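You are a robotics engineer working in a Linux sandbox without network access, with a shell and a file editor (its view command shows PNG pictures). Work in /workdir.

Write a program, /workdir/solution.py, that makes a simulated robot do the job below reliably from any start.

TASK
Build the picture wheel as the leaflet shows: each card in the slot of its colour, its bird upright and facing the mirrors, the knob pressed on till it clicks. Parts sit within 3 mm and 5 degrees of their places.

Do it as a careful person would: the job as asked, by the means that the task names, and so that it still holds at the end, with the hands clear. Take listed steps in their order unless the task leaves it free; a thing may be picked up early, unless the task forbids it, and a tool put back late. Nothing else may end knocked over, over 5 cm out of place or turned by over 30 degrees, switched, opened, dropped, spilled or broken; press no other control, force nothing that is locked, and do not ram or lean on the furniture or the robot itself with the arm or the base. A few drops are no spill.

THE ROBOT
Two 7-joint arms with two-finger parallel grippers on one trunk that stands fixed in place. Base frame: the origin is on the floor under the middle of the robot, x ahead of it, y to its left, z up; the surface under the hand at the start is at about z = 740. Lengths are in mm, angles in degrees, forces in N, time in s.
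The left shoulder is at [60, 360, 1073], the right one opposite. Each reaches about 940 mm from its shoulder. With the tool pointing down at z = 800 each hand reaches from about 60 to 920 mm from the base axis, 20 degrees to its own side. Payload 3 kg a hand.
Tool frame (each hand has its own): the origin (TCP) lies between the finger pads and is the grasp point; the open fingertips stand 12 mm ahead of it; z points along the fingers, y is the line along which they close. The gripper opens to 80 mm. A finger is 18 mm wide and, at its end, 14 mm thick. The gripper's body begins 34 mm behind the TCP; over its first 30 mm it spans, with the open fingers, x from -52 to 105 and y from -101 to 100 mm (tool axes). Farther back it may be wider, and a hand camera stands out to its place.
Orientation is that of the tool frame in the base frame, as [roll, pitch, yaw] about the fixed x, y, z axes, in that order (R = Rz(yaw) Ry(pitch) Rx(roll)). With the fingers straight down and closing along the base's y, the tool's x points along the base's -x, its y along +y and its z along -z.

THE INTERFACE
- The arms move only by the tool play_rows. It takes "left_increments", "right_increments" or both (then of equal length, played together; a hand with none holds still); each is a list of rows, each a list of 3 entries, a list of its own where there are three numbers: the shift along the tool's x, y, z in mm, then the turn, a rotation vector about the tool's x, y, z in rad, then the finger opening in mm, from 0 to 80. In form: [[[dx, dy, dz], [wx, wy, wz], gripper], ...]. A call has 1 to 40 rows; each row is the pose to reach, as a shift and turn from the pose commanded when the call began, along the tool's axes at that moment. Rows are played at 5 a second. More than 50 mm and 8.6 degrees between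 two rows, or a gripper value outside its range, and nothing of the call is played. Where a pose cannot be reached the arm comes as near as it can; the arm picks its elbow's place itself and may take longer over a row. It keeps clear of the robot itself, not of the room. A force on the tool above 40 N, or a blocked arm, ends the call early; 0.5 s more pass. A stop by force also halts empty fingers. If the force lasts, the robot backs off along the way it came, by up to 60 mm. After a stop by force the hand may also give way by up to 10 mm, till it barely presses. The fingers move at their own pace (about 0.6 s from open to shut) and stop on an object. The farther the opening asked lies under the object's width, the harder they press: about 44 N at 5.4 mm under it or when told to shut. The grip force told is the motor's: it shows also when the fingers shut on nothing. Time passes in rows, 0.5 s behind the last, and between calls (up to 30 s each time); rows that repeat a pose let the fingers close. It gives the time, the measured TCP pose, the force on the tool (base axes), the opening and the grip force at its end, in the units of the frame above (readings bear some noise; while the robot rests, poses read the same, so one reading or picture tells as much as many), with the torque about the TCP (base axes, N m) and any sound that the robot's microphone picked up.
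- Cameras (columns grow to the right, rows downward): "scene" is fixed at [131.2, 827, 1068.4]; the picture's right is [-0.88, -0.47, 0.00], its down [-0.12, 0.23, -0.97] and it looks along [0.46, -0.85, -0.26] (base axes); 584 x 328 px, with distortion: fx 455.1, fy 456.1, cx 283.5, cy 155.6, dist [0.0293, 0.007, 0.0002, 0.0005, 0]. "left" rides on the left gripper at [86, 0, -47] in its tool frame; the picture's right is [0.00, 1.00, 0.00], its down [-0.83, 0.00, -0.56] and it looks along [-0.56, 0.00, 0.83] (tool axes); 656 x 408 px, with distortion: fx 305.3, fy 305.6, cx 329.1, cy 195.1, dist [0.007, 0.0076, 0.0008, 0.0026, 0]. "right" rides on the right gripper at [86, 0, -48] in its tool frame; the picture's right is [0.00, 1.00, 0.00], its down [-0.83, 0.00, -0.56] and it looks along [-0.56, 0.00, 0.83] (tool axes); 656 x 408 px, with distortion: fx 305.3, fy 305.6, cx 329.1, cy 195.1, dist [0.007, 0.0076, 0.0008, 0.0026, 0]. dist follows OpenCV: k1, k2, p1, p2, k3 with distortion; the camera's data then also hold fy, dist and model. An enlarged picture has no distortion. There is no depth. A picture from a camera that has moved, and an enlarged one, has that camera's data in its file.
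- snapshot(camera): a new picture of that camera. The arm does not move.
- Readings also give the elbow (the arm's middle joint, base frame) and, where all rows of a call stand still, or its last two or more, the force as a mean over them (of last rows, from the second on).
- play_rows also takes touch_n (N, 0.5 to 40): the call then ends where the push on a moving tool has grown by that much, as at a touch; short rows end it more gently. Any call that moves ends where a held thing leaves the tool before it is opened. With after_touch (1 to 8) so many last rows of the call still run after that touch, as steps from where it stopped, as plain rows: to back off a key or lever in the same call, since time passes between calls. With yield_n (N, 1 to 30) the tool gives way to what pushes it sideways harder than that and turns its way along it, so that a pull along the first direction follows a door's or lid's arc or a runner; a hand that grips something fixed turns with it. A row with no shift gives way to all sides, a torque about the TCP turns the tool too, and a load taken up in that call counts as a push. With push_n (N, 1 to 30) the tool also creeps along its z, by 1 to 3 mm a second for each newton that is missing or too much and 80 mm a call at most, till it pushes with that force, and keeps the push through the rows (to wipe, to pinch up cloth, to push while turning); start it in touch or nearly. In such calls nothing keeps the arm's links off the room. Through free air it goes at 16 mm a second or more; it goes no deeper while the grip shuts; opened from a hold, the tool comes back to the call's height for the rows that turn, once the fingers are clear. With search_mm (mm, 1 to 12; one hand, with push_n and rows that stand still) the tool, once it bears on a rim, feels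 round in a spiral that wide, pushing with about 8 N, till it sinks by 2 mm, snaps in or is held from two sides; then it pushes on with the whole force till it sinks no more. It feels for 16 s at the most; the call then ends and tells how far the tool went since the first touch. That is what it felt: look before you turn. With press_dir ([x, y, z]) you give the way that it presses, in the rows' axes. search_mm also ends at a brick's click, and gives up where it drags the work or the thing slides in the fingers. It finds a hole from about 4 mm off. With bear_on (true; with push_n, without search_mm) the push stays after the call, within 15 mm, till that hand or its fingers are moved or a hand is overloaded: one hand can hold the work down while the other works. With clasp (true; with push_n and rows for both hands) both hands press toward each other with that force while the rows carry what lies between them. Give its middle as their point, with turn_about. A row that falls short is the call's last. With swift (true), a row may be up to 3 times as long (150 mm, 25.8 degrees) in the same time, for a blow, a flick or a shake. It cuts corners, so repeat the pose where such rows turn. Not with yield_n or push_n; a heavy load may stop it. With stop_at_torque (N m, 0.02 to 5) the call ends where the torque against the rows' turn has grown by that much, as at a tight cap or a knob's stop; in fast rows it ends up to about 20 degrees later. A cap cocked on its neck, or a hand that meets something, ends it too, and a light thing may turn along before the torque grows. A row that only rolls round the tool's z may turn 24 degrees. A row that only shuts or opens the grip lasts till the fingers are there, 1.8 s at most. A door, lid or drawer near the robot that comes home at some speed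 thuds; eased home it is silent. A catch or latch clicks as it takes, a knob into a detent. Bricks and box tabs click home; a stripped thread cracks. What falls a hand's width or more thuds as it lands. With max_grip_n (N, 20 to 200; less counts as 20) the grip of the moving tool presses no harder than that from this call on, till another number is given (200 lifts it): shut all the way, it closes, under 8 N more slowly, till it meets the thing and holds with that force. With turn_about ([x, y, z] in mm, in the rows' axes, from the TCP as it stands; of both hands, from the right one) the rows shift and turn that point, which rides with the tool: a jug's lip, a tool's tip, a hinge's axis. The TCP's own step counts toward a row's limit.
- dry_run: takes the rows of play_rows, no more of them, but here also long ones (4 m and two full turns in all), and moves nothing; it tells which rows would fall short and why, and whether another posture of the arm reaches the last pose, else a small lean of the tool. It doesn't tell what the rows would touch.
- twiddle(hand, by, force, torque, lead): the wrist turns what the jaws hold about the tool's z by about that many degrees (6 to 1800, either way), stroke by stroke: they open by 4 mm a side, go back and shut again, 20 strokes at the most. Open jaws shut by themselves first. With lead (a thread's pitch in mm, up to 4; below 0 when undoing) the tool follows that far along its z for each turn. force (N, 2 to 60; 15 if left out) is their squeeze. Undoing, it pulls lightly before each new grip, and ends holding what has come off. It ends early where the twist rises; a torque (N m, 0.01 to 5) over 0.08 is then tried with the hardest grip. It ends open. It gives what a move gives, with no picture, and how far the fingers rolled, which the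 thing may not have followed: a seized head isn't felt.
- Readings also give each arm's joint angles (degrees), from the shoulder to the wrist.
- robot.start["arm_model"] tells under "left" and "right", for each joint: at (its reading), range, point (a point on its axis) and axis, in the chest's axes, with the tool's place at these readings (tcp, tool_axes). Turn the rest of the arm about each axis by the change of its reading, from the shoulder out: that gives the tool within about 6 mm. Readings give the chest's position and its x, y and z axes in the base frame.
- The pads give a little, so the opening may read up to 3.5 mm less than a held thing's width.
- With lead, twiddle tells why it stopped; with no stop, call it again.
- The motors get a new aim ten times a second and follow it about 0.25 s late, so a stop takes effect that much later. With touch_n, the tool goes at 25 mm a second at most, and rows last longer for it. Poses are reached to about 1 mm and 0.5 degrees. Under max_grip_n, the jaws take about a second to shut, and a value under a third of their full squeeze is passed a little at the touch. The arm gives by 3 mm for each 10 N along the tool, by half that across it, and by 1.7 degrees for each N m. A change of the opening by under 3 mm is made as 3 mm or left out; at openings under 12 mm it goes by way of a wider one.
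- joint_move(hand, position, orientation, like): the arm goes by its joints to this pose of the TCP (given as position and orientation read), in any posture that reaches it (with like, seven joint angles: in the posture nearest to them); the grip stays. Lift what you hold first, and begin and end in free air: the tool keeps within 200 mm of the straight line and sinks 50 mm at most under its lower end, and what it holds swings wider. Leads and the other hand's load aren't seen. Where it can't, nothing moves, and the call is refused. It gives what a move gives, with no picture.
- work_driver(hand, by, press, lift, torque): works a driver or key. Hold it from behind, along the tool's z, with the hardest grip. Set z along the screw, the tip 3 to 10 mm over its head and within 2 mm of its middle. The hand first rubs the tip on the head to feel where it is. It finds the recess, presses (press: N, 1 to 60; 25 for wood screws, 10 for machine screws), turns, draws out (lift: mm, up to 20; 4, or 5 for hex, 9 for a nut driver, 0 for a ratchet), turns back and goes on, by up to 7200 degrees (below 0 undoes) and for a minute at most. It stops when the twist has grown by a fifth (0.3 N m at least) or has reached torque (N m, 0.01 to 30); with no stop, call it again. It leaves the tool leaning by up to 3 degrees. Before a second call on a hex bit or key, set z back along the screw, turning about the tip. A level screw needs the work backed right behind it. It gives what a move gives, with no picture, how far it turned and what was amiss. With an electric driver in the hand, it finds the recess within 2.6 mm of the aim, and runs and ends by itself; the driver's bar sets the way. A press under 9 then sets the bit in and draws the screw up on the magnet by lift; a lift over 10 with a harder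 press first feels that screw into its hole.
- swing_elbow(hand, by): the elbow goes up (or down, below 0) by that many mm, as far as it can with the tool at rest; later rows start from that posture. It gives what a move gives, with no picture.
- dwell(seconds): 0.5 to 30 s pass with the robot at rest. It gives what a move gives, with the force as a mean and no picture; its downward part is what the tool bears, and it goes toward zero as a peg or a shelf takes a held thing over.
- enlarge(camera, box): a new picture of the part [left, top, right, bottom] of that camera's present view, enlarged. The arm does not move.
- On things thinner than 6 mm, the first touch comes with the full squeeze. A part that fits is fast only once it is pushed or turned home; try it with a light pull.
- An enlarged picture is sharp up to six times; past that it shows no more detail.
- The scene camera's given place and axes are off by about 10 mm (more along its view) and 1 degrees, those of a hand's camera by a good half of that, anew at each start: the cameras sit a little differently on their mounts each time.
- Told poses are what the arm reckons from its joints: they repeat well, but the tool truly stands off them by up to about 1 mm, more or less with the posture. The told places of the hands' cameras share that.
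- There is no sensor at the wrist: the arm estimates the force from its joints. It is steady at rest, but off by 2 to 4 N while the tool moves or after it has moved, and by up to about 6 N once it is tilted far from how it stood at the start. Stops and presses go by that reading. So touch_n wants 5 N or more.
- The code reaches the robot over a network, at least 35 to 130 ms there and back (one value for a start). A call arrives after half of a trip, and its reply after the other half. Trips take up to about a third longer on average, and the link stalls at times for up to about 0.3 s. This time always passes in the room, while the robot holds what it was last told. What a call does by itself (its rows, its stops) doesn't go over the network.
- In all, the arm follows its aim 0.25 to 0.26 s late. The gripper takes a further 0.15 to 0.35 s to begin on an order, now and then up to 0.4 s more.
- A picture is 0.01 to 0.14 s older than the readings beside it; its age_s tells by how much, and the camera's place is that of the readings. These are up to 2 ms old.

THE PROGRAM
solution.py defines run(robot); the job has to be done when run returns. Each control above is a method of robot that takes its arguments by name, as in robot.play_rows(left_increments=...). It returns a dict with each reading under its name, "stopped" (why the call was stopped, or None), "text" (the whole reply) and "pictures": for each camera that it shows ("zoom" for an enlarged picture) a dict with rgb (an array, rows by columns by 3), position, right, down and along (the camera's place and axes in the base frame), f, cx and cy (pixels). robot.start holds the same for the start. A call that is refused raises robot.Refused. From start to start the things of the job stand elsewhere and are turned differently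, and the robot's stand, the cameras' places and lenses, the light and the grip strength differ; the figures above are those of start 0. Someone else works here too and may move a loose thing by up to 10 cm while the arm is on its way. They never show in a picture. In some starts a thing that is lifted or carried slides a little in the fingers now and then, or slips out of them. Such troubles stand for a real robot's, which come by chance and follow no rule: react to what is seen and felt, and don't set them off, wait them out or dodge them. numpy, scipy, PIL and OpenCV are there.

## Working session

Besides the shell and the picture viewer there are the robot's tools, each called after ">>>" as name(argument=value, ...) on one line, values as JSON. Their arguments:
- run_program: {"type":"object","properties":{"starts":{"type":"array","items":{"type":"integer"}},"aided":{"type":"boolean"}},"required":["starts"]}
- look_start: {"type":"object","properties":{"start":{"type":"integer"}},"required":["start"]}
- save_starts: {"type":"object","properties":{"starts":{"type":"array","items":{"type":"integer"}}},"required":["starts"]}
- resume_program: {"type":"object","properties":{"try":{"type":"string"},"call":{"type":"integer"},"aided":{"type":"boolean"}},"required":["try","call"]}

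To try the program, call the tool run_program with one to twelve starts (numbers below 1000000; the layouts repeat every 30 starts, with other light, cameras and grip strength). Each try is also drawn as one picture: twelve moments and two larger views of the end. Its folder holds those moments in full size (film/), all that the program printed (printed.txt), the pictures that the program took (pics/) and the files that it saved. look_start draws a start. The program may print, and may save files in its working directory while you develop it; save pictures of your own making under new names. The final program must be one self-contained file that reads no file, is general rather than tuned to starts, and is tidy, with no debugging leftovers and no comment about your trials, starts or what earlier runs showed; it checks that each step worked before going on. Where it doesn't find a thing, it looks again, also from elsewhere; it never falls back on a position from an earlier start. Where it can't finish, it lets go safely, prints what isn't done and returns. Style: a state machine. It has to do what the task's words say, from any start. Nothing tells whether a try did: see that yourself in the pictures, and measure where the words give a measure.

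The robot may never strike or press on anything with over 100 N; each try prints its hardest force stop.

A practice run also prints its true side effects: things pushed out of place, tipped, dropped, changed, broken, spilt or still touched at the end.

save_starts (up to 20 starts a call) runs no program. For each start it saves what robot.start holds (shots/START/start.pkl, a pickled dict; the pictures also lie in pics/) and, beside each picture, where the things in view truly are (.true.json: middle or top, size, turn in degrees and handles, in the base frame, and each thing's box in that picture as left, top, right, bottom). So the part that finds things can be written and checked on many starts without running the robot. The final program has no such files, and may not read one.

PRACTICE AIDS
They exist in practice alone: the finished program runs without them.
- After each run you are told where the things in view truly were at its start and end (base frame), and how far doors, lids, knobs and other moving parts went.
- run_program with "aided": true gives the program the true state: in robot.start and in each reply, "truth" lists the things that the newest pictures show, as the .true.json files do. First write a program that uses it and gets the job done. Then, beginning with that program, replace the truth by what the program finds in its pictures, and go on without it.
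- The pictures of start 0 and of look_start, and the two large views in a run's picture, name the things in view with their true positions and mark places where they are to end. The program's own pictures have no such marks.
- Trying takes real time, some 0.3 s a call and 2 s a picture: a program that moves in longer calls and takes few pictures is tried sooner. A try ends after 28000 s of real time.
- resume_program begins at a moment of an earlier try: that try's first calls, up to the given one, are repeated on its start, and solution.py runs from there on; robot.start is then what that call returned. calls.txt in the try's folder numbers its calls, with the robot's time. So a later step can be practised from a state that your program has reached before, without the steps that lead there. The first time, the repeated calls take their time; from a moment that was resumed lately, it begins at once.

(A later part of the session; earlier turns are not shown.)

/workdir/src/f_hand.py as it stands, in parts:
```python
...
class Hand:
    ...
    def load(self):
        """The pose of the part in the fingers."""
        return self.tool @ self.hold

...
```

```bash
cd /workdir; cat src/c_parts.py src/d_fit.py
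```

```text
# Each part's z is its axis. Bearing and knob have their origin in the middle, the others at the foot.
# A card's x points out of its picture, the knob's hole opens toward -z, and the red slot lies at +x.
TIP_HEIGHT, SLOT_RADIUS, DISC, SLOT_DEPTH, CARD_HEIGHT = 119.0, 70.0, 6.0, 9.0, 52.0
SEAT = {"bearing": 35.0, "platter": 40.0, "drum": 46.0, "knob": 120.0}
UNDERSIDE = {"bearing": 5.0, "knob": 11.0}
BOARD = 8.0

TIP = Shape(lathe((3, 109), (3, 118), (2, TIP_HEIGHT), sides=24), "any")
SPINDLE = [Shape(lathe((4, 30), (4, 109), sides=24), "any"), TIP]
SLOTS = [pose(axes=turn(Z, -45 * k)) @ pose((SLOT_RADIUS, 0, DISC), turn(Z, 180)) for k in range(8)]
SLOT_BLOCK = box((-6.8, 6.8), (-23.5, 23.5), (0, SLOT_DEPTH))
HOLDER = Shape(box((-5.5, 5.5), (-23.5, 23.5), (0, SLOT_DEPTH)))
MODELS = {
    "foot": [Shape(lathe((59.8, 0), (60, 1), (60, 8), (55, 11.8)), "wood"), Shape(lathe((17, 12), (17, 30)))] + SPINDLE,
    "bearing": [Shape(lathe((13.4, -5), (14, -4.4), (14, 4.4), (13.4, 5)), "brass"),
                Shape(ring(5.4, 5, 32), "any", Z), Shape(ring(5.4, -5, 32), "any", -Z)],
    "platter": [Shape(lathe((85, 0), (85, 5), (84, DISC)), "dark"), Shape(octagon((15, DISC), (15, 28)))]
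               + [Shape(carry(slot, SLOT_BLOCK), "vivid") for slot in SLOTS],
    "drum": [Shape(octagon((33.3, 0), (33.3, 47.5))), Shape(octagon((33.7, 48), (33.7, 50)), "dark"),
             Shape(lathe((13, 50), (13, 61.4), (12.4, 62)), "brass"), Shape(ring(5.5, 62, 32), "any", Z)],
    "knob": [Shape(sphere(12.03), "ball")],
}
for _colour in COLOURS:
    MODELS[_colour] = [Shape(box((-1.5, 1.5), (-20, 20), (0, CARD_HEIGHT)), _colour),
                       Shape(box((1.5,), (-17.6, 17.6), (13, 49.3)), "pale", X)]
MIDDLE = {"foot": 59.0, "bearing": 0.0, "platter": 10.0, "drum": 45.0, "knob": 0.0, **dict.fromkeys(COLOURS, 28.0)}
EXTENT = {"foot": 75.0, "bearing": 24.0, "platter": 92.0, "drum": 52.0, "knob": 21.0, **dict.fromkeys(COLOURS, 38.0)}

PALM = [Shape(box((-23, 23), (-102, 102), (-34, -100))), Shape(box((-53, -28), (-22, 22), (-44, -90))),
        Shape(box((66, 106), (-17, 17), (-29, -68))), Shape(box((20, 75), (-10, 10), (-46, -85))),
        Shape(lathe((52, -95), (60, -260), sides=8))]


def fingers(opening):
    inner = opening / 2
    pad = box((-9.5, 9.5), (inner - 0.3, inner + 14), (-9, 12))
    shank = np.vstack([box((-10.5, 10.5), (inner + 6, inner + 16), (-9,)), box((-12, 12), (inner + 6, inner + 32), (-34,))])
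    return [Shape(points * (1, side, 1)) for side in (1, -1) for points in (pad, shank)]


def middle_of(name, at):
    return carry(at, Z * MIDDLE[name])


def lowest(shapes, at):
    return min(carry(at, shape.points)[:, 2].min() for shape in shapes)


def cloud(shapes, at):
    """Points a few millimetres apart on the edges and faces of solid shapes."""
    parts = []
    for shape in shapes:
        if shape.planes is not None:
            if shape.cloud is None:
                corners = shape.points[ConvexHull(shape.points).simplices]
                steps = int(np.clip(np.ptp(shape.points, axis=0).max() / 4, 2, 60))
                mixes = np.array([(i, j, steps - i - j) for i in range(steps + 1) for j in range(steps + 1 - i)]) / steps
                points = np.vstack([shape.points, (mixes @ corners).reshape(-1, 3)])
                cell = max(3.0, np.ptp(shape.points, axis=0).max() / 35)
                shape.cloud = points[np.unique(np.round(points / cell), axis=0, return_index=True)[1]]
            parts.append(shape.cloud)
    return carry(at, np.vstack(parts))


def clearance(shapes, at, points):
    """Roughly how far these solids, at a pose, stay from a cloud of points."""
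    local = carry(inverse(at), points)
    least = 50.0
    for shape in shapes:
        near = local[np.all((local > shape.points.min(axis=0) - 50) & (local < shape.points.max(axis=0) + 50), axis=1)]
        if len(near) and shape.planes is not None:
            least = min(least, (near @ shape.planes[:, :3].T + shape.planes[:, 3]).max(axis=1).min())
    return least


# ---------------------------------------------------------------- fitting outlines to pictures

class Mount:
    """Where a camera sits on its hand, and how that hand's readings lie in the common frame."""

    def __init__(self, picture, tcp):
        self.place = camera_axes(picture).T @ (np.asarray(picture["position"]) - tcp)
        self.axes = np.eye(3)
        self.offset = np.zeros(3)


def camera_axes(picture):
    left, _, right = np.linalg.svd(np.column_stack([picture[k] for k in ("right", "down", "along")]))
    return left @ right


class View:
    """An undistorted picture with its camera; hidden lists the bodies known to stand in the way."""

    def __init__(self, picture, tcp, mount, hidden=()):
        self.rgb = cv2.GaussianBlur(np.asarray(picture["rgb"], np.float32), (0, 0), 0.6)
        self.f, self.middle = picture["f"], np.array([picture["cx"], picture["cy"]])
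        self.told, self.tcp, self.mount, self.hidden = camera_axes(picture), np.asarray(tcp, float), mount, list(hidden)
        self.size = np.array(self.rgb.shape[1::-1])
        self.error = np.zeros(6)

    @property
    def place(self):
        return self.tcp + self.mount.offset + self.told @ self.mount.place + self.error[:3]

    @property
    def axes(self):
        return Rotation.from_rotvec(self.error[3:]).as_matrix() @ self.told @ self.mount.axes

    def project(self, points):
        local = (np.asarray(points, float) - self.place) @ self.axes
        return self.middle + self.f * local[..., :2] / np.maximum(local[..., 2:], 1.0)

    def rays(self, pixels):
        flat = (np.asarray(pixels, float) - self.middle) / self.f
        return np.concatenate([flat, np.ones_like(flat[..., :1])], -1) @ self.axes.T

    def on_level(self, pixels, z):
        rays = self.rays(pixels)
        return self.place + rays * (z - self.place[2]) / np.minimum(rays[..., 2:], -1e-3)

    def scale(self, point):
        """Pixels to the millimetre at a point."""
        return self.f / max((point - self.place) @ self.axes[:, 2], 20.0)

    def shows(self, pixels, margin=3):
        return np.all((pixels >= margin) & (pixels <= self.size - 1 - margin), axis=-1)

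    def colours(self, pixels):
        grid = np.asarray(pixels, np.float32)
        rows = grid.reshape(grid.shape[0], -1, 2)
        found = cv2.remap(self.rgb, rows, None, cv2.INTER_LINEAR, borderMode=cv2.BORDER_REPLICATE)
        return found.reshape(grid.shape[:-1] + (3,))


class Body:
    """Shapes at a pose. slack says how far that may be off: mm along and degrees about its axes."""

    def __init__(self, shapes, at, slack=(0,) * 6):
        self.shapes, self.pose, self.slack = shapes, np.array(at, float), np.array(slack, float)
        self.quality, self.support = 0.0, 0

    @property
    def place(self):
        return self.pose[:3, 3]


def unhidden(eye, points, bodies, but=None):
    """Which points an eye sees past the solids of these bodies."""
    seen = np.ones(len(points), bool)
    reach = 1 - 0.8 / np.linalg.norm(points - eye, axis=1)
    for body in bodies:
        back = inverse(body.pose)
        start = carry(back, eye)
        rays = carry(back, points) - start
        for shape in body.shapes:
            if shape is but or shape.planes is None:
                continue
            rate = rays @ shape.planes[:, :3].T
            cut = -(shape.planes[:, :3] @ start + shape.planes[:, 3]) / np.where(np.abs(rate) < 1e-9, 1e-9, rate)
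            enter = np.where(rate < -1e-9, cut, 0.0).max(axis=1)
            leave = np.where(rate >= -1e-9, cut, np.inf).min(axis=1)
            seen &= ~((enter < leave) & (enter < reach))
    return seen


def outline(view, body, others):
    """Samples of a body's visible outline: for each shape its points, pixels and outward normals."""
    eye, found = view.place, []
    for shape in body.shapes:
        if shape.mark is None:
            continue
        points = carry(body.pose, shape.points)
        if ((points - eye) @ view.axes[:, 2]).min() < 15:
            continue
        if shape.facing is not None and angle(body.pose[:3, :3] @ shape.facing, eye - points[0]) > 80:
            continue
        pixels = view.project(points)
        first = cv2.convexHull(pixels.astype(np.float32), returnPoints=False)[:, 0]
        second = np.roll(first, -1)
        sides = pixels[second] - pixels[first]
        lengths = np.linalg.norm(sides, axis=1) + 1e-9
        count = int(np.clip(lengths.sum() / 5, 20, 120))
        cuts = np.maximum(np.round(lengths / lengths.sum() * count), lengths > 2.5).astype(int)
        if cuts.sum() < 16:
            cuts = np.maximum(cuts, 1)
        side = np.repeat(np.arange(len(first)), cuts)
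        share = np.concatenate([(np.arange(n) + 0.5) / n for n in cuts if n])[:, None]
        samples = points[first[side]] * (1 - share) + points[second[side]] * share
        normals = sides[side][:, ::-1] * (1, -1) / lengths[side, None]
        spots = view.project(samples)
        normals *= np.sign(np.sum(normals * (spots - pixels.mean(axis=0)), axis=1))[:, None]
        keep = view.shows(spots)
        keep[keep] = unhidden(eye, samples[keep], [body] + others + view.hidden, but=shape)
        if keep.any():
            found.append((shape, samples[keep], spots[keep], normals[keep]))
    return found


def edge_profiles(view, mark, spots, normals, reach):
    """Along each normal, from -reach to reach: how well the colours on both sides fit, and the slope."""
    steps = np.arange(-reach - 3, reach + 4)
    grid = spots[:, None] + normals[:, None] * steps[None, :, None]
    aside = 1.3 * normals[:, None, ::-1] * (1, -1)
    colours = (view.colours(grid) + view.colours(grid + aside) + view.colours(grid - aside)) / 3
    if mark == "any":
        contrast = 4 * np.linalg.norm(logs(colours[:, :-4]) - logs(colours[:, 4:]), axis=2)
    else:
        level = cue(mark, colours)
        contrast = level[:, :-4] - level[:, 4:]
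    slope = np.linalg.norm(colours[:, 1:-3] - colours[:, 3:-1], axis=2)
    return np.clip(contrast, 0, 1) * view.shows(grid[:, 2:-2], 1), slope


def best_shift(view, samples, reach):
    """The shift in the picture, up to reach pixels, that lays an outline best on its edges."""
    levels = []
    for shape, _, spots, normals in samples:
        contrast, slope = edge_profiles(view, shape.mark, spots, normals, reach)
        levels.append(contrast * slope / (slope + 6))
    level = np.vstack(levels).astype(np.float32)
    normals = np.vstack([s[3] for s in samples])
    width = 2 * max(1, reach // 16) + 1
    level = cv2.blur(cv2.dilate(level, np.ones((1, width), np.uint8)), (width, 1))
    steps = np.linspace(-reach, reach, min(2 * reach + 1, 41))
    shifts = np.array([(u, v) for u in steps for v in steps if u * u + v * v <= reach * reach])
    index = np.round(normals @ shifts.T).astype(int) + reach + 1
    score = np.take_along_axis(level, index, axis=1).mean(axis=0)
    return shifts[np.argmax(score - 0.03 * np.sum(shifts ** 2, axis=1) / reach ** 2)]


def match_edges(view, samples, window, shift=(0, 0)):
    """For each sample the distance to the best edge within the window, and that edge's worth."""
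    offsets, worths = [], []
    for shape, _, spots, normals in samples:
        lead = normals @ np.asarray(shift, float)
        contrast, slope = edge_profiles(view, shape.mark, spots + normals * lead[:, None], normals, window)
        before, here, after = slope[:, :-2], slope[:, 1:-1], slope[:, 2:]
        worth = contrast[:, 1:-1] * here / (here + 6) * ((here >= before) & (here > after))
        steps = np.arange(-window, window + 1)
        best = np.argmax(worth * np.exp(-0.8 * (steps / window) ** 2), axis=1)
        rows = np.arange(len(best))
        bend = (2 * here - before - after)[rows, best]
        fine = np.clip(0.5 * (after - before)[rows, best] / np.maximum(bend, 1e-3), -0.5, 0.5)
        offsets.append(lead + steps[best] + fine)
        worths.append(worth[rows, best])
    return np.concatenate(offsets), np.concatenate(worths)


def fit(views, bodies, reach=5.0, loose=0.15, calibrate=None, rounds=6):
    """Moves the bodies, within their slack, till their outlines lie on the edges in all views.

    reach is how far to search at first (mm), loose how far each view's place may be off (one number,
    or one for each view). With calibrate, that mount is adjusted too. Each body gets its quality,
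    the share of its outline that lies on an edge, and its support, the number of such samples.
    """
    for view in views:
        view.error = np.zeros(6)
    degree = np.radians(1)
    spread = [body.slack * ((1,) * 3 + (degree,) * 3) for body in bodies]
    spread += [np.repeat((each, 0.04 * degree), 3) for each in np.broadcast_to(loose, len(views))]
    spread += [np.repeat((8.0, 1.2 * degree), 3) * (calibrate is not None)]
    spread = np.concatenate(spread) + 1e-7
    total = np.zeros(len(spread))
    for step in range(rounds + 1):
        jacobians, offsets, weights, bounds = [], [], [], []
        for b, body in enumerate(bodies):
            hits = counted = 0
            for v, view in enumerate(views):
                samples = outline(view, body, [other for other in bodies if other is not body])
                if not samples:
                    continue
                scale = view.scale(body.place)
                window = int(max(3, round(np.clip(0.5 * reach * scale, 4, 14) * 0.6 ** step)))
                shift = best_shift(view, samples, int(np.clip(reach * scale, 4, 90))) if step == 0 else (0, 0)
                offset, worth = match_edges(view, samples, window, shift)
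                hits += np.sum((worth > 0.15) & (np.abs(offset) < max(1.3, 0.2 * scale)))
                counted += len(offset)
                points, spots, normals = (np.vstack([s[k] for s in samples]) for k in (1, 2, 3))
                depth = (points - view.place) @ view.axes[:, 2]
                outward = np.sum(normals * (spots - view.middle), axis=1)
                pull = np.column_stack([view.f * normals, -outward]) @ view.axes.T / depth[:, None]
                swing = np.cross(points - view.place, pull)
                jacobian = np.zeros((len(points), len(spread)))
                jacobian[:, 6 * b:6 * b + 3] = pull @ body.pose[:3, :3]
                jacobian[:, 6 * b + 3:6 * b + 6] = np.cross(points - body.place, pull) @ body.pose[:3, :3]
                column = 6 * (len(bodies) + v)
                jacobian[:, column:column + 6] = -np.hstack([pull, swing])
                jacobian[:, -6:] = -np.hstack([pull @ view.told, swing @ view.axes])
                jacobians.append(jacobian)
                offsets.append(offset)
                weights.append(np.where(worth > 0.1, worth, 0) * min(1.0, 80 / len(offset)) * 2)
                bounds.append(np.full(len(offset), max(0.7, 0.25 * window, 0.08 * scale)))
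            body.quality, body.support = hits / max(counted, 12), int(hits)
        if step == rounds or not jacobians:
            return bodies[0]
        jacobian = np.vstack(jacobians) * spread
        offset, weight, bound = np.concatenate(offsets), np.concatenate(weights), np.concatenate(bounds)
        robust = np.ones(len(offset)) if step == 0 else 1 / (1 + (offset / (3 * bound)) ** 2)
        for _ in range(5):
            weighted = jacobian.T * (weight * robust)
            change = np.linalg.solve(weighted @ jacobian + np.eye(len(spread)), weighted @ offset - total)
            robust = 1 / (1 + ((offset - jacobian @ change) / (2 * bound)) ** 2) ** 2
        total += change
        change = (change * spread).reshape(-1, 6)
        for body, move in zip(bodies, change):
            body.pose = body.pose @ pose(move[:3], Rotation.from_rotvec(move[3:]).as_matrix())
        for view, move in zip(views, change[len(bodies):]):
            view.error += move
        if calibrate is not None:
            calibrate.place = calibrate.place + change[-1, :3]
            calibrate.axes = calibrate.axes @ Rotation.from_rotvec(change[-1, 3:]).as_matrix()
```

```bash
cd /workdir; cat src/e_find.py src/f_hand.py; cat dev/t_find.py
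```

```text
# ---------------------------------------------------------------- finding things in one picture

WORKSPACE = ((230.0, 960.0), (-620.0, 620.0))
GOOD = 0.5


def stain(name, rgb):
    """How much each pixel, from 0 to 1, has the colour of the named thing."""
    if name in COLOURS:
        return cue(name, rgb)
    log = logs(rgb)
    warm, blue, light = log[..., 0] - log[..., 1], log[..., 2] - log[..., 1], rgb.max(axis=-1)
    table = (warm < 0.02) & (warm > -0.42) & (blue < 0.1) & (blue > -0.42)
    usual = np.median(light[table]) if table.mean() > 0.03 else 120.0
    if name == "table":
        found = table
    elif name == "paper":
        found = (np.abs(warm - 0.04) < 0.1) & (np.abs(blue + 0.02) < 0.12) & (light > 1.2 * usual)
    elif name == "foot":
        found = (warm > 0.3) & (warm < 0.85) & (blue > -0.85) & (blue < -0.15) & (light < 1.6 * usual)
    elif name == "bearing":
        found = (blue < -0.8) & (warm > 0.15) & (warm < 0.75)
    elif name == "knob":
        found = (warm > 0.8) & (blue > -0.6) & (blue < 0.15)
    else:
        found = (light < 0.85 * usual) & (warm > -0.04) & (warm < 0.4) & (blue > -0.28) & (blue < 0.3)
    return found.astype(np.float32)


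def from_above(view, picture, z, cell):
    """A one-channel picture laid onto a level: the map, where it is known, and its cells' places."""
    xs, ys = (np.arange(low, high, cell) for low, high in WORKSPACE)
    places = np.stack([*np.meshgrid(xs, ys, indexing="ij"), np.full((len(xs), len(ys)), z)], axis=-1)
    pixels = view.project(places).astype(np.float32)
    known = view.shows(pixels, 0) & ((places - view.place) @ view.axes[:, 2] > 20)
    return cv2.remap(picture, pixels, None, cv2.INTER_LINEAR) * known, known, places


def disc_filter(radius):
    steps = np.arange(-int(radius) - 1, int(radius) + 2)
    kernel = (np.hypot(*np.meshgrid(steps, steps)) <= radius).astype(np.float32)
    return kernel / kernel.sum()


def spots_of(view, name, z, radius, count):
    """Places on a level where a round patch of the thing's colour stands out, the best first."""
    cell = max(1.5, radius / 12)
    picture = stain(name, view.rgb)
    if name in COLOURS:
        picture = cv2.GaussianBlur(picture, (0, 0), 1.5)
    laid, _, places = from_above(view, picture, z, cell)
    inner, outer = (cv2.filter2D(laid, -1, disc_filter(radius * k / cell)) for k in (1, 1.4))
    score = inner - (1.96 * outer - inner) / 0.96
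    found = []
    while len(found) < count and score.max() > (0.012 if name in COLOURS else 0.15):
        row, column = np.unravel_index(np.argmax(score), score.shape)
        found.append(places[row, column])
        cv2.circle(score, (int(column), int(row)), int(1.3 * radius / cell), 0.0, -1)
    return found


def colour_share(view, name, points, hidden):
    """The mean colour cue at those of the points that can be seen, and how many those are."""
    seen = view.shows(view.project(points)) & unhidden(view.place, points, hidden + view.hidden)
    if not seen.any():
        return 0.0, 0
    return float(cue(name, view.colours(view.project(points[seen]))).mean()), int(seen.sum())


def red_first(views, platter, hidden):
    """Turns a platter's pose by eighths till its slots have their colours; tells how well they do."""
    rim = box((-5.5, 5.5), np.linspace(-20, 20, 6), (SLOT_DEPTH,))
    votes, seen = np.zeros((8, 8)), np.zeros(8)
    for view in views:
        for k, slot in enumerate(SLOTS):
            points = carry(platter.pose @ slot, rim)
            points = points[view.shows(view.project(points)) & unhidden(view.place, points, hidden + view.hidden)]
            if len(points):
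                rgb = view.colours(view.project(points))
                votes[k] += [cue(colour, rgb).sum() for colour in COLOURS]
                seen[k] += len(points)
    scores = [np.trace(np.roll(votes, -k, axis=0)) for k in range(8)]
    platter.pose = platter.pose @ pose(axes=turn(Z, -45 * int(np.argmax(scores))))
    return max(scores) / max(seen.sum(), 12)


def find_leaflet(views, table):
    """A wedge that holds the standing leaflet, from the near edge of its paper; None if unseen."""
    points = []
    for view in views:
        paper = cv2.morphologyEx(stain("paper", view.rgb), cv2.MORPH_OPEN, np.ones((3, 3), np.uint8))
        laid, _, places = from_above(view, paper, table, 3.0)
        green = from_above(view, stain("table", view.rgb), table, 3.0)[0]
        before = cv2.blur(green, (1, 5), anchor=(0, 4))
        edge = (np.roll(laid, -2, axis=0) > 0.5) & (before > 0.7)
        edge[-2:] = False
        points.append(places[edge])
    points = np.vstack(points)[:, :2]
    best, most = None, 40
    for heading in np.arange(-40, 40.1, 1.0):
        depth = points @ toward(heading)[:2]
        counts, bounds = np.histogram(depth, np.arange(300, 1100, 4.0))
        counts = np.convolve(counts, np.ones(2), "valid")
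        if counts.max() > most:
            best, most = (heading, bounds[np.argmax(counts) + 1]), counts.max()
    if best is None:
        return None
    local = points @ turn(Z, best[0])[:2, :2]
    low, high = np.percentile(local[np.abs(local[:, 0] - best[1]) < 6, 1], (1, 99))
    spare = max(10.0, 420 - (high - low))
    ends = (low - spare, high + spare)
    wedge = np.vstack([box((0, 200), ends, (0,)), box((170, 200), ends, (268,))])
    return Body([Shape(wedge)], pose(toward(best[0]) * best[1] + Z * table, turn(Z, best[0])))


def clutter(view, tool, inner, outer, levels):
    """How many sharp edges (boards, pegs, holders) the picture shows where the fingers will sweep."""
    side = [(x, s * y, 12.0) for s in (1, -1) for x in np.linspace(-10.5, 10.5, 15) for y in np.arange(inner, outer, 1.2)]
    points = carry(tool, side)
    pixels = np.vstack([view.project(points * (1, 1, 0) + Z * z) for z in levels])
    step = max(1.5, 0.5 * view.scale(tool[:3, 3]))
    around = logs(view.colours(pixels[:, None] + np.array([(1, 0), (-1, 0), (0, 1), (0, -1)]) * step))
    slope = np.hypot(*(np.abs(around[:, k] - around[:, k + 1]).max(axis=1) for k in (0, 2)))
    return float(np.mean(slope > 0.2))


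def find_hole(view, centre):
    """The direction in which the knob's hole opens and how plainly it shows in this view."""
    eye = unit(view.place - centre)
    ways = sphere(1.0, 900)
    ways = ways[ways @ eye > np.cos(np.radians(66))]
    for spacing in (None, 2.5, 1.0):
        if spacing is not None:
            steps = np.radians(spacing) * np.arange(-3, 4)
            ways = (box(steps, steps, (1,)) / np.sqrt(1 + np.add.outer(steps ** 2, steps ** 2).reshape(-1, 1))) @ align(Z, best).T
        across = np.cross(ways, unit(np.cross(eye, (0.3, 0.5, 0.8))))
        across /= np.linalg.norm(across, axis=1, keepdims=True)
        frames = np.stack([across, np.cross(ways, across), ways], axis=1)
        levels = []
        for radius, height in ((1.4, 10.0), (2.7, 10.0), (5.6, 10.6)):
            points = centre + ring(radius, height, 16) @ frames
            seen = unhidden(view.place, points.reshape(-1, 3), view.hidden).reshape(-1, 16)
            seen &= (points - centre) @ eye > 2
            levels.append(np.where(seen, logs(view.colours(view.project(points)))[..., 0], np.nan))
        step = np.minimum(levels[2] - np.fmax(levels[0], levels[1]), 1.0)
        usable = np.isfinite(step).sum(axis=1) >= 11
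        ranked = np.sort(np.where(np.isfinite(step), step, 0.3), axis=1)
        score = np.where(usable, 0.6 * ranked[:, :6].mean(axis=1) + 0.4 * ranked.mean(axis=1), -1)
        best = ways[np.argmax(score)]
    return best, float(score.max())


# ---------------------------------------------------------------- moving a hand

class Trouble(Exception):
    """A step did not go as it should."""


class Hand:
    """One arm with its gripper and camera. All hands share one list, whose item is the last reading."""

    def __init__(self, robot, name, readings):
        self.robot, self.name, self.readings = robot, name, readings
        self.side = 1 if name == "left" else -1
        picture = robot.start["pictures"][name]
        self.mount = Mount(picture, np.array(self.read("position")))
        self.lens = self.tool[:3, :3].T @ camera_axes(picture)
        self.f, self.middle = picture["f"], np.array([picture["cx"], picture["cy"]])
        self.size = np.array(picture["rgb"].shape[1::-1])
        self.opening = 80.0
        self.part, self.hold, self.hold_width = None, None, 0.0
        self.heard = ""

    def read(self, key):
        return self.readings[0][f"{self.name}_{key}"]

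    @property
    def tool(self):
        axes = Rotation.from_euler("xyz", self.read("orientation"), degrees=True).as_matrix()
        return pose(self.read("position") + self.mount.offset, axes)

    @property
    def width(self):
        return self.read("grip_width")

    @property
    def eye(self):
        """The camera's pose in the tool frame."""
        return pose(self.lens @ self.mount.place, self.lens @ self.mount.axes)

    @property
    def load(self):
        """The pose of the part in the fingers."""
        return self.tool @ self.hold

    def body(self):
        return Body(fingers(self.width) + PALM, self.tool)

    def roll(self, at):
        """A pose's yaw on the wrist's own scale: 0 in the middle of its range, not wrapped within it."""
        return wrap(yaw_of(at) + 80 * self.side)

    def play(self, rows, **options):
        try:
            reply = self.robot.play_rows(**{f"{self.name}_increments": rows}, **options)
        except self.robot.Refused as refusal:
            raise Trouble(f"a move was refused: {refusal}") from refusal
        self.readings[0] = reply
        self.heard += reply["text"]
        if self.part and self.opening == 0 and self.width < 0.5 * self.hold_width:
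            part, self.part = self.part, None
            raise Trouble(f"the {part} slipped out of the fingers")
        return reply["stopped"]

    def between(self, start, end, shares):
        """Poses on the way from start to end, turning the way round that the wrist allows."""
        swing = self.roll(end) - self.roll(start)
        rest = Rotation.from_matrix(start[:3, :3].T @ turn(Z, -swing) @ end[:3, :3]).as_rotvec()
        return [pose(start[:3, 3] + share * (end[:3, 3] - start[:3, 3]),
                     turn(Z, share * swing) @ start[:3, :3] @ Rotation.from_rotvec(share * rest).as_matrix())
                for share in shares]

    def move(self, *targets, step=40.0, rest=0, **options):
        """Goes through the poses in straight lines, step mm a row; tells why it stopped, if it did."""
        path, last = [], self.tool
        for target in targets:
            swing = abs(self.roll(target) - self.roll(last))
            bend = twist(pose(axes=turn(Z, self.roll(target) - self.roll(last))) @ last, target)
            count = int(np.ceil(max(gap(last, target) / step, (swing + bend) / 8.0, 1e-3)))
            path += self.between(last, target, np.arange(1, count + 1) / count)
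            last = target
        path += [last] * rest
        origin = self.tool
        while path:
            rows = []
            while path and len(rows) < 40 and (not rows or abs(self.roll(path[0]) - self.roll(origin)) < 150):
                last = path.pop(0)
                change = inverse(origin) @ last
                rows.append([change[:3, 3].tolist(), Rotation.from_matrix(change[:3, :3]).as_rotvec().tolist(), self.opening])
            stopped = self.play(rows, **options)
            if stopped:
                return stopped
            origin = last
        return None

    def reach(self, *targets, **options):
        """Like move, through free air: the last pose has to be reached."""
        for _ in range(2):
            stopped = self.move(*targets, **options)
            if gap(self.tool, targets[-1]) < 5 and twist(self.tool, targets[-1]) < 3:
                return
            if stopped:
                break
            targets = targets[-1:]
        raise Trouble(f"the {self.name} hand did not get where it should")

    def settle(self, target, within=0.45):
        """Takes out most of what is left between the tool and a pose."""
        for _ in range(4):
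            if gap(self.tool, target) < within and twist(self.tool, target) < 0.5:
                return
            far = gap(self.tool, target) > 2 or twist(self.tool, target) > 2
            self.move(self.between(self.tool, target, [1.0 if far else 0.7])[0], step=12)

    def lower(self, target, touch=8.0, step=4.0):
        """Goes slowly to a pose till something is met; tells how far above the pose that left it."""
        for _ in range(2):
            before = np.array(self.read("wrist_force"))
            stopped = self.move(target, step=step, touch_n=touch)
            left = self.tool[2, 3] - target[2, 3]
            if not stopped or left < 1.5 or np.linalg.norm(self.read("wrist_force") - before) > 0.5 * touch:
                break
        return left

    def grip(self, opening, force=None):
        self.opening = float(opening)
        still = [[0.0] * 3, [0.0] * 3, self.opening]
        self.play([still] * 2, **({"max_grip_n": force} if force else {}))

    def release(self, opening):
        self.part = None
        self.grip(min(opening, 80.0))

    def vantage(self, point, distance, yaw, pitch):
        """The tool's pose from which the camera looks straight at a point."""
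        axes = tool_axes(yaw, pitch)
        return pose(point - axes @ (self.eye[:3, 3] + distance * self.eye[:3, 2]), axes)

    def look(self, point=None, radius=None, hidden=()):
        """A picture that holds a ball of this radius round a point, or else the whole view."""
        half, middle = self.size / 2, self.size / 2
        if point is not None:
            local = carry(inverse(self.tool @ self.eye), point)
            if local[2] > 20:
                slant = np.linalg.norm(local) / local[2]
                half = half * np.clip(radius * slant * self.f / local[2] / half[1], 1 / 6, 1)
                middle = np.clip(self.middle + self.f * local[:2] / local[2], half, self.size - half)
        corners = np.round(np.concatenate([middle - half, middle + half])).astype(int).tolist()
        picture = self.robot.enlarge(camera=self.name, box=corners)["pictures"]["zoom"]
        return View(picture, self.read("position"), self.mount, [Body(fingers(self.width), self.tool), *hidden])

import pickle,sys,time,json
for f in ['a_head','b_models','c_parts','d_fit','e_find']: exec(open(f'src/{f}.py').read())
np.set_printoptions(precision=2,suppress=True,linewidth=200)
TN={'foot':'walnut wheel foot','bearing':'brass bearing','platter':'slotted platter','drum':'mirror drum','knob':'ball knob'}
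for s in (2,18,4):
    L=pickle.load(open(f'runs/008_start{s}/log.pkl','rb'));M={};T=L[1]['truth']
    for e in L:
        h=e['hand'];p=e['state'][h+'_position'];M.setdefault(h,Mount(e['pic'],p))
        e['tool']=pose(p,Rotation.from_euler('xyz',e['state'][h+'_orientation'],degrees=True).as_matrix())
        e['view']=View(e['pic'],p,M[h],[Body(fingers(e['state'][h+'_grip_width']),e['tool'])])
    lf=find_leaflet([L[0]['view'],L[1]['view']],740); t=T['picture wheel leaflet']
    print(s,'leaflet',carry(lf.pose,lf.shapes[0].points[:4].mean(0)),bearing_of(lf.pose[:3,0]),np.ptp(lf.shapes[0].points[:,1]),t['centre'],t['yaw']+90)
    for n,v,z,r in [('foot',0,748,58),('platter',0,754,58),('bearing',0,753,14),('drum',1,798,32),('knob',1,755,12)]+[(c,16,778,24) for c in COLOURS]:
        print(n,[int(np.linalg.norm((p-T[TN.get(n,n+' bird card')]['centre'])[:2])) for p in spots_of(L[v]['view'],n,z,r,4)],end=' ')
    print()
    for i in (19,20,21,22,23):
        e=L[i];v=e['view']
        c=np.array(T['ball knob']['centre']) if i<21 else carry(pose(e['state']['right_position'],Rotation.from_euler('xyz',e['state']['right_orientation'],degrees=True).as_matrix()),Z*6)
        if i>21: v.hidden.append(Body(fingers(22),pose(e['state']['right_position'],Rotation.from_euler('xyz',e['state']['right_orientation'],degrees=True).as_matrix())))
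        hid=v.hidden;v.hidden=[]
        b=fit([v],[Body(MODELS['knob'],pose(c),(10,10,10,0,0,0))],9)
        w,sc=find_hole(v,b.place);print('   knob',i,'q %.2f'%b.quality,b.place-c,w,'score %.2f'%sc,'alpha %.0f'%angle(w,-Z),T['ball knob']['tilt'])
```

```bash
cd /workdir; sed -i "s/T=L\[1\]\['truth'\]/T={k:v for e in L for k,v in e['truth'].items()} if 0 else {**L[-1]['truth'],**L[19]['truth']}/" dev/t_find.py; python dev/t_find.py
```

```text
2 leaflet [902.36  12.36 740.  ] 5.0 446.7641998618707 [893.0, 18.0, 873.0] 4.0
foot [3, 287, 403, 484] platter [7, 240, 316, 413] bearing [6, 228, 510, 434] drum [137, 2, 471, 402] knob [12, 497, 501, 241] red [156, 25, 178, 5] orange [10, 73, 40, 81] yellow [29, 12, 45, 43] green [11, 39, 20, 28] teal [17, 41, 17, 34] blue [26, 10, 48, 45] purple [15, 42, 15, 38] pink [28, 51, 75, 38] 
   knob 19 q 0.96 [13.84  2.32 -6.02] [-0.45 -0.87  0.19] score 0.08 alpha 101 0
   knob 20 q 0.97 [-1.34 13.28 -5.87] [-0.43 -0.9   0.01] score 0.17 alpha 90 0
   knob 21 q 0.71 [-2.35 10.93 -4.32] [-0.03 -0.12  0.99] score 0.22 alpha 173 0
   knob 22 q 0.76 [-6.54 -9.72  0.56] [-0.03  0.63 -0.78] score 0.10 alpha 39 0
   knob 23 q 0.87 [-6.56 -7.82  0.08] [ 0.01  0.92 -0.38] score 0.97 alpha 68 0
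18 leaflet [970.46  41.65 740.  ] -9.0 437.7461151881496 [965.0, 40.0, 873.0] -10.0
foot [7, 291, 310, 454] platter [3, 318, 269, 377] bearing [2, 235, 357, 110] drum [173, 396, 197, 287] knob [2, 322, 362, 125] red [124, 18, 14, 32] orange [2, 32, 65, 73] yellow [16, 18, 157, 40] green [1, 31, 30, 29] teal [7, 24, 38, 26] blue [16, 17, 38, 33] purple [4, 34, 26, 31] pink [19, 46, 30, 25] 
   knob 19 q 0.92 [-1.36  1.45  2.72] [-0.53 -0.84  0.1 ] score 0.06 alpha 96 0
   knob 20 q 0.95 [-1.41 -0.91  3.38] [-0.13 -0.99 -0.01] score 0.14 alpha 90 0
   knob 21 q 0.63 [-0.79 -0.94  4.39] [-0.13 -0.03  0.99] score 0.19 alpha 172 0
   knob 22 q 0.68 [ 1.59 -2.06 -1.58] [-0.01  0.42 -0.91] score 0.08 alpha 25 0
   knob 23 q 0.79 [ 1.29 -2.32 -1.62] [ 0.01  0.92 -0.38] score 0.91 alpha 68 0
4 leaflet [834.22 153.13 740.  ] -9.0 432.8697585319604 [830.0, 159.0, 873.0] -10.0
foot [8] platter [7, 336, 487, 554] bearing [6, 286, 299, 390] drum [5, 431, 237, 349] knob [1, 366, 396, 552] red [19, 14, 50, 152] orange [160, 3, 200, 33] yellow [21, 15, 41, 33] green [7, 33, 25, 31] teal [12, 26, 38, 21] blue [19, 35, 19, 40] purple [7, 36, 37] pink [19, 86, 43] 
   knob 19 q 0.92 [ 8.12 -1.6  -8.98] [-0.42 -0.05  0.91] score 1.00 alpha 155 157
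   knob 20 q 0.87 [ 1.91  7.58 -8.69] [-0.34 -0.09  0.94] score 0.94 alpha 160 157
   knob 21 q 0.72 [  1.95   6.13 -10.9 ] [-0.35 -0.06  0.94] score 0.49 alpha 159 157
   knob 22 q 0.69 [-5.06 -3.51 -1.73] [-0.45  0.52 -0.72] score 0.07 alpha 44 157
   knob 23 q 0.85 [-4.89 -0.93  0.13] [-0.41  0.64 -0.64] score 0.06 alpha 50 157
```

```bash
cd /workdir; cat dev/ex4.py | head -150; cat dev/dims.py | head -60; cat dev/mont.py; ls runs runs/008_start2
```

```text
def run(robot):
    b = Bot(robot); log = []
    def keep(tag, h, r):
        p = dict(r['pictures']['zoom']); log.append(dict(tag=tag, hand=h, pic=p, state={k: v for k, v in b.last.items() if k.startswith(('left_', 'right_'))}, truth=dict(b.truth)))
    def see(tag, h, P, dist, yaw, tilt, r):
        b.move(h, *look_pose(P, dist, yaw, tilt), hold=1); keep(tag, h, zoom_at(b, h, P, r))
    b.move('left', [495, 230, 1100], down(0, -12)); keep('over', 'left', b.zoom('left', [0, 0, 656, 408]))
    b.move('right', [495, -260, 1100], down(0, -12)); keep('over', 'right', b.zoom('right', [0, 0, 656, 408]))
    T = {k: np.array(v['centre']) for k, v in b.truth.items()}
    P = T['slotted platter']
    for d, yaw, tilt in [(270, 0, -20), (200, 70, -5), (280, 0, 15), (200, -70, -5), (230, -150, -10)]: see('platter', 'left', P, d, yaw, tilt, 90)
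    P = T['brass bearing']
    for d, yaw, tilt in [(180, -90, 0), (170, 0, -10), (180, 50, 10)]: see('bearing', 'left', P, d, yaw, tilt, 25)
    P = T['walnut wheel foot']
    b.move('left', [P[0] - 50, P[1] + 100, 1000], down(0))
    for d, yaw, tilt in [(260, 0, -10), (250, -80, 25)]: see('foot', 'left', P, d, yaw, tilt, 75)
    keep('tip', 'left', zoom_at(b, 'left', P + [0, 0, 50], 15))
    b.move('left', [450, 330, 1000], down(-90))
    P = T['mirror drum']
    for d, yaw, tilt in [(230, 0, -15), (210, 70, 0), (210, -60, 0)]: see('drum', 'right', P, d, yaw, tilt, 55)
    P = (T['purple bird card'] + T['blue bird card']) / 2
    for d, yaw, tilt in [(300, 0, 5), (280, 50, 0)]: see('cards', 'right', P, d, yaw, tilt, 100)
    see('card', 'right', T['purple bird card'], 200, 30, 10, 40)
    P = T['ball knob']
    for d, yaw, tilt in [(180, 0, 0), (180, 90, 0)]: see('knob', 'right', P, d, yaw, tilt, 22)
    b.move('right', P + [0, 0, 60], down(90), g=40); b.move('right', P + [0, 0, 6], v=15, touch_n=10)
    say(b, b.move('right', g=0, max_grip_n=40), 'right', 'shut')
    b.move('right', P + [0, 0, 200])
    K = np.array([430., -120, 1000])
    b.move('right', K, down(90), hold=1); keep('held', 'right', zoom_at(b, 'right', K - [0, 0, 6], 18))
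    b.move('left', *look_pose(K, 260, -90, 56), hold=1); keep('held0', 'left', zoom_at(b, 'left', K - [0, 0, 6], 22))
    say(b, b.move('right', K, down(90, 65), hold=1), 'right', 'tilt'); keep('held65', 'left', zoom_at(b, 'left', K + [0, 5, -3], 22)); say(b, b.last, 'left', 'obs')
    b.move('right', P + [0, 0, 200], down(90)); b.move('right', P + [0, 0, 8]); b.move('right', g=40); b.move('right', P + [0, 0, 100])
    pickle.dump(log, open('log.pkl', 'wb'))
import pickle,sys,time
for f in ['a_head','b_models','d_fit']: exec(open(f'src/{f}.py').read())
from scipy.optimize import least_squares
np.set_printoptions(precision=2,suppress=True,linewidth=200)
def fingers(w):
    return [Shape(p*(1,s,1)) for s in (1,-1) for p in (box((-10,10),(w/2-.3,w/2+15),(-9,13)),np.vstack([box((-11,11),(w/2+5,w/2+17),(-8,)),box((-13,13),(w/2+5,w/2+32),(-34,))]))]
def platter(d):
    S=[Shape(lathe((d['R'],0),(d['R'],d['h1']),(d['R']-1,6)),'dark'),Shape(octagon((15,6),(15,28)))]
    for k in range(8):
        S.append(Shape(box((d['r']-d['w'],d['r']+d['w']),(-d['l'],d['l']),(6,d['h']))@turn(Z,-45*k).T,'vivid'))
    return S
def foot(d):
    return [Shape(lathe((d['R0'],0),(d['R'],d['z0']),(d['R'],d['z1']),(d['R2'],d['z2'])),'wood'),Shape(lathe((17,14),(17,30))),Shape(lathe((d['rs'],30),(d['rs'],d['zs']),sides=24),'any'),Shape(lathe((d['rt'],d['zs']),(d['rt'],d['zc']),(d['rc'],119),sides=24),'any')]
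def bearing(d):
    R,c=d['R'],d['c']
    return [Shape(lathe((R-c,-5),(R,c-5),(R,5-c),(R-c,5)),'brass'),Shape(ring(d['rh'],5,32),'any',Z)]
def drum(d):
    return [Shape(octagon((33,0),(33,47))),Shape(octagon((d['a'],d['z0']),(d['a'],d['z'])),'dark'),Shape(lathe((d['R'],d['z']),(d['R'],61.5),(d['R']-.5,62)),'brass'),Shape(ring(d['rh'],62,32),'any',Z)]
def card(d,col='purple'):
    return [Shape(box((-1.5,1.5),(-20,20),(0,52)),col),Shape(box((1.5,),(-d['w'],d['w']),(d['z0'],d['z1'])),'pale',X),Shape(box((-6.5,6.5),(-23.5,23.5),(0,d['hh']))),Shape(box((1.5,),(-d['w'],d['w']),(d['z0'],d['z1'])),None,X)]
D={'platter':(platter,dict(R=85,h1=5,r=70.0,w=6.85,l=23.45,h=14.8),'slotted platter',14,90),
   'foot':(foot,dict(R0=59.8,R=60,z0=1,z1=8,R2=55,z2=11.8,rs=4,zs=109,rt=3.0,zc=118,rc=2.0),'walnut wheel foot',59.5,0),
   'bearing':(bearing,dict(R=14,c=.6,rh=5.4),'brass bearing',0,0),
   'drum':(drum,dict(a=33.8,z0=48,z=50,R=13,rh=5.5),'mirror drum',31,0),
   'card':(card,dict(w=17.6,z0=9,z1=49.3,hh=7),'purple bird card',26,-90)}
def draw(view,bodies):
    im=np.clip(view.rgb,0,255).astype(np.uint8).copy()
    for b in bodies:
        S=outline(view,b,[o for o in bodies if o is not b])
        if not S: continue
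        off,w=match_edges(view,S,3)
        for p,o,ww in zip(np.vstack([s[2] for s in S]),off,w):
            cv2.circle(im,(int(p[0]*16),int(p[1]*16)),20,(0,255,0) if abs(o)<1.3 and ww>.15 else (255,0,255),-1,cv2.LINE_AA,4)
    return im
if __name__=='__main__':
  ims=[];data={k:[] for k in D}
  for s in (2,18,4):
    L=pickle.load(open(f'runs/008_start{s}/log.pkl','rb'));M={}
    for e in L:
        h=e['hand'];p=e['state'][h+'_position'];M.setdefault(h,Mount(e['pic'],p))
        e['view']=View(e['pic'],p,M[h],[Body(fingers(e['state'][h+'_grip_width']),pose(p,Rotation.from_euler('xyz',e['state'][h+'_orientation'],degrees=True).as_matrix()))])
    for h,names in (('left',['platter','foot','bearing']),('right',['drum','card'])):
        B=[];VV=[]
        for n in names:
            mk,d,tn,dz,dy=D[n];t=L[1]['truth'][tn]
            V=[e['view'] for e in L if e['tag'] in {'foot':('foot','tip'),'card':('card','cards')}.get(n,(n,))]
            best=None
            for az in ([0] if t['tilt']==0 else range(0,360,60)):
                R=turn(toward(az),t['tilt'])@turn(Z,t['yaw']+dy)
                b=Body(mk(d),pose(np.array(t['centre'])-R@Z*dz,R),(10,10,10)+((10,10) if t['tilt'] or n=='card' else (.1,.1))+(3,))
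                t0=time.time()
                if n=='platter': fit(V,[b],10,loose=.3,calibrate=M[h]); fit(V,[b],2,loose=.3,calibrate=M[h])
                else: fit(V,[b],10 if h=='right' else 4,loose=5 if h=='right' else .6);fit(V,[b],2,loose=5 if h=='right' else .6,rounds=1) if 0 else 0
                if best is None or b.quality>best[0].quality: best=(b,[v.error.copy() for v in V])
            b=best[0]
            for v,er in zip(V,best[1]): v.error=er
            print(s,n,'q %.2f'%b.quality,carry(b.pose,Z*dz)-t['centre'],'tilt %.1f'%angle(b.pose[:3,2],Z),t['tilt'],'t %.2f'%(time.time()-t0),'view err',np.abs([v.error[:3] for v in V]).max(0), M[h].place if n=='platter' else '')
            data[n].append((b,V))
            if s==int(sys.argv[1]): ims+= [draw(v,[b]) for v in {'platter':V[2:3],'foot':V[1:],'card':V[2:]}.get(n,V[1:2])]
  cv2.imwrite('tmp/a.png',np.vstack([np.hstack([cv2.resize(i,(590,368),interpolation=cv2.INTER_AREA) for i in ims[k:k+3]]) for k in (0,3)])[...,::-1])
import sys
from PIL import Image
out,cols,sc=sys.argv[1],int(sys.argv[2]),float(sys.argv[3])
ims=[Image.open(f).convert('RGB') for f in sys.argv[4:]]
ims=[i.resize((int(i.width*sc),int(i.height*sc)),Image.LANCZOS) for i in ims]
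w=max(i.width for i in ims);h=max(i.height for i in ims)
W=Image.new('RGB',(w*cols,h*((len(ims)+cols-1)//cols)))
for k,i in enumerate(ims): W.paste(i,(w*(k%cols),h*(k//cols)))
W.save(out)
runs:
002_start1
004_start0
005_start0
006_start0
007_start0
008_start18
008_start2
008_start4

runs/008_start2:
calls.txt
film
film.png
log.pkl
pics
printed.txt
solution.py
```

```bash
cd /workdir; cat dev/base.py dev/hd.py; head -30 runs/008_start2/calls.txt; ls runs/008_start2/pics | head; df -h /workdir | tail -1; python -c "
import pickle
L=pickle.load(open('runs/008_start2/log.pkl','rb'))
for k,v in L[-1]['truth'].items(): print(k,v)
"
```

```text
import numpy as np, cv2, json, pickle
from scipy.spatial.transform import Rotation as Rot

def rpy2R(o): return Rot.from_euler('xyz', o, degrees=True).as_matrix()
def R2rpy(R): return Rot.from_matrix(R).as_euler('xyz', degrees=True).tolist()
def down(yaw=0., tilt=0.):
    # yaw: heading of the camera's view; tilt>0 raises the view
    return Rot.from_euler('z', yaw, degrees=True).as_matrix() @ Rot.from_euler('y', -tilt, degrees=True).as_matrix() @ np.diag([-1., 1, -1])

class Bot:
    def __init__(s, robot):
        s.r = robot; s.last = robot.start; s.grip = {'left': 80., 'right': 80.}; s.truth = {}
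        s.take(robot.start)
    def take(s, rep):
        if 'left_position' in rep: s.last = rep
        t = rep.get('truth')
        if t:
            for th in (t['things'] if isinstance(t, dict) and 'things' in t else t):
                if isinstance(th, dict): s.truth[th['name']] = th
        return rep
    def pose(s, h): return np.array(s.last[h + '_position']), rpy2R(s.last[h + '_orientation'])
    def move(s, h, p=None, R=None, g=None, v=45., w=8., hold=0, **kw):
        p0, R0 = s.pose(h)
        p = p0 if p is None else np.array(p, float); R = R0 if R is None else R
        if g is not None: s.grip[h] = g
        d = R0.T @ (p - p0); rv = Rot.from_matrix(R0.T @ R).as_rotvec()
        n = int(max(1, np.ceil(np.linalg.norm(d) / v), np.ceil(np.degrees(np.linalg.norm(rv)) / w)))
        rows = [[(d * k / n).tolist(), (rv * k / n).tolist(), s.grip[h]] for k in range(1, n + 1)]
        rows += [rows[-1]] * hold
        return s.take(s.r.play_rows(**{h + '_increments': rows}, **kw))
    def snap(s, c): return s.take(s.r.snapshot(camera=c))
    def zoom(s, c, box): return s.take(s.r.enlarge(camera=c, box=[int(b) for b in box]))
def project(pic, P):
    d = np.asarray(P, float) - pic['position']
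    z = d @ pic['along']
    return np.stack([pic['cx'] + pic['f'] * (d @ pic['right']) / z, pic['cy'] + pic.get('fy', pic['f']) * (d @ pic['down']) / z], -1)
def look_pose(target, dist, yaw, tilt):
    R = down(yaw, tilt)
    cam = np.array(target) - dist * (R @ np.array([-.5625, 0, .8268]))
    return cam - R @ np.array([86, 0, -47.]), R
def zoom_at(b, h, P, r):
    from scipy.spatial.transform import Rotation as Rot
    p, R = b.pose(h)
    pic = dict(position=p + R @ [86, 0, -47], right=R @ [0, 1, 0], down=R @ [-.8268, 0, -.5625], along=R @ [-.5625, 0, .8268], f=305., cx=329, cy=195)
    u, v = project(pic, P); z = (np.array(P) - pic['position']) @ pic['along']
    hh = min(200, max(34, r * pic['f'] / z)); ww = hh * 1.6
    u = np.clip(u, ww, 656 - ww); v = np.clip(v, hh, 408 - hh)
    return b.zoom(h, [u - ww, v - hh, u + ww, v + hh])
def say(b, r, h, tag):
    extra = [l for l in r['text'].split('\n') if not l.startswith(('left_', 'right_', 'chest', 'clock')) and 'joints allow' not in l]
    print(tag, r['clock'], r[h + '_position'], r[h + '_orientation'], 'F', r[h + '_wrist_force'], 'w', r[h + '_grip_width'], r[h + '_gripper_force'], 'j7', r[h + '_joint angles'][6], r['stopped'], extra)
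def tr(b, n):
    t = b.truth[n]; print('   ', n, t['centre'], t['yaw'], t['tilt'], t['foot_top_z']); return np.array(t['centre']), t['yaw']
1 1.4 s play_rows
2 1.4 s enlarge
3 2.8 s play_rows
4 2.9 s enlarge
5 4.7 s play_rows
6 4.7 s enlarge
7 7.3 s play_rows
8 7.4 s enlarge
9 10.2 s play_rows
10 10.2 s enlarge
11 13.0 s play_rows
12 13.1 s enlarge
13 16.1 s play_rows
14 16.1 s enlarge
15 18.5 s play_rows
16 18.6 s enlarge
17 21.8 s play_rows
18 21.8 s enlarge
19 24.0 s play_rows
20 24.1 s enlarge
21 26.1 s play_rows
22 27.6 s play_rows
23 27.7 s enlarge
24 30.7 s play_rows
25 30.7 s enlarge
26 30.8 s enlarge
27 33.0 s play_rows
28 35.3 s play_rows
29 35.4 s enlarge
30 38.0 s play_rows
000_left.json
000_left.png
000_right.json
000_right.png
000_scene.json
000_scene.png
002_zoom.json
002_zoom.png
004_zoom.json
004_zoom.png
/dev/vda        252G  1.6G   80G   2% /
walnut wheel foot {'name': 'walnut wheel foot', 'centre': [454.0, 73.0, 799.0], 'size': [120.0, 120.0, 119.0], 'yaw': 107.0, 'tilt': 0, 'foot_top_z': [740.0, 859.0]}
brass bearing {'name': 'brass bearing', 'centre': [451.0, 318.0, 753.0], 'size': [28.0, 28.0, 10.0], 'yaw': -44.0, 'tilt': 0, 'foot_top_z': [748.0, 758.0]}
slotted platter {'name': 'slotted platter', 'centre': [615.0, 326.0, 762.0], 'size': [170.0, 170.0, 28.0], 'yaw': -47.0, 'tilt': 0, 'foot_top_z': [748.0, 776.0]}
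mirror drum {'name': 'mirror drum', 'centre': [694.0, -70.0, 775.0], 'size': [68.0, 68.0, 62.0], 'yaw': -140.0, 'tilt': 7, 'foot_top_z': [738.0, 812.0]}
red bird card {'name': 'red bird card', 'centre': [567.0, -186.0, 774.0], 'size': [40.0, 3.0, 52.0], 'yaw': -91.0, 'tilt': 0, 'foot_top_z': [748.0, 800.0]}
orange bird card {'name': 'orange bird card', 'centre': [496.0, -239.0, 774.0], 'size': [40.0, 3.0, 52.0], 'yaw': -91.0, 'tilt': 0, 'foot_top_z': [748.0, 800.0]}
yellow bird card {'name': 'yellow bird card', 'centre': [565.0, -294.0, 774.0], 'size': [40.0, 3.0, 52.0], 'yaw': -91.0, 'tilt': 0, 'foot_top_z': [748.0, 800.0]}
green bird card {'name': 'green bird card', 'centre': [497.0, -131.0, 774.0], 'size': [40.0, 3.0, 52.0], 'yaw': -91.0, 'tilt': 0, 'foot_top_z': [748.0, 800.0]}
teal bird card {'name': 'teal bird card', 'centre': [495.0, -293.0, 774.0], 'size': [40.0, 3.0, 52.0], 'yaw': -91.0, 'tilt': 0, 'foot_top_z': [748.0, 800.0]}
blue bird card {'name': 'blue bird card', 'centre': [566.0, -240.0, 774.0], 'size': [40.0, 3.0, 52.0], 'yaw': -91.0, 'tilt': 0, 'foot_top_z': [748.0, 800.0]}
purple bird card {'name': 'purple bird card', 'centre': [497.0, -185.0, 774.0], 'size': [40.0, 3.0, 52.0], 'yaw': -91.0, 'tilt': 0, 'foot_top_z': [748.0, 800.0]}
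pink bird card {'name': 'pink bird card', 'centre': [567.0, -132.0, 774.0], 'size': [40.0, 3.0, 52.0], 'yaw': -91.0, 'tilt': 0, 'foot_top_z': [748.0, 800.0]}
ball knob {'name': 'ball knob', 'centre': [430.0, -115.0, 998.0], 'size': [24.0, 24.0, 23.0], 'yaw': -2.0, 'tilt': 65, 'foot_top_z': [982.0, 1015.0]}
bird card board {'name': 'bird card board', 'centre': [591.0, -213.0, 748.0], 'size': [220.0, 260.0, 17.0], 'yaw': -91.0, 'tilt': 0, 'foot_top_z': [740.0, 757.0]}
platter board {'name': 'platter board', 'centre': [580.0, 327.0, 750.0], 'size': [200.0, 260.0, 20.0], 'yaw': -92.0, 'tilt': 0, 'foot_top_z': [740.0, 760.0]}
orange t-shirt {'name': 'orange t-shirt', 'centre': [895.0, 544.0, 746.0], 'corners': [[691.0, 628.0, 749.0], [725.0, 482.0, 744.0], [1123.0, 467.0, 742.0], [1124.0, 633.0, 743.0]], 'top_z': 768.0, 'own_corners': [[1123.0, 467.0, 742.0], [1121.0, 471.0, 756.0], [794.0, 548.0, 749.0], [783.0, 566.0, 748.0]], 'lies_open': 0.47, 'neck': [691.0, 628.0, 749.0]}
picture wheel leaflet {'name': 'picture wheel leaflet', 'centre': [893.0, 18.0, 873.0], 'size': [420.0, 193.0, 265.0], 'yaw': -86.0, 'tilt': 0, 'foot_top_z': [740.0, 1005.0]}
```

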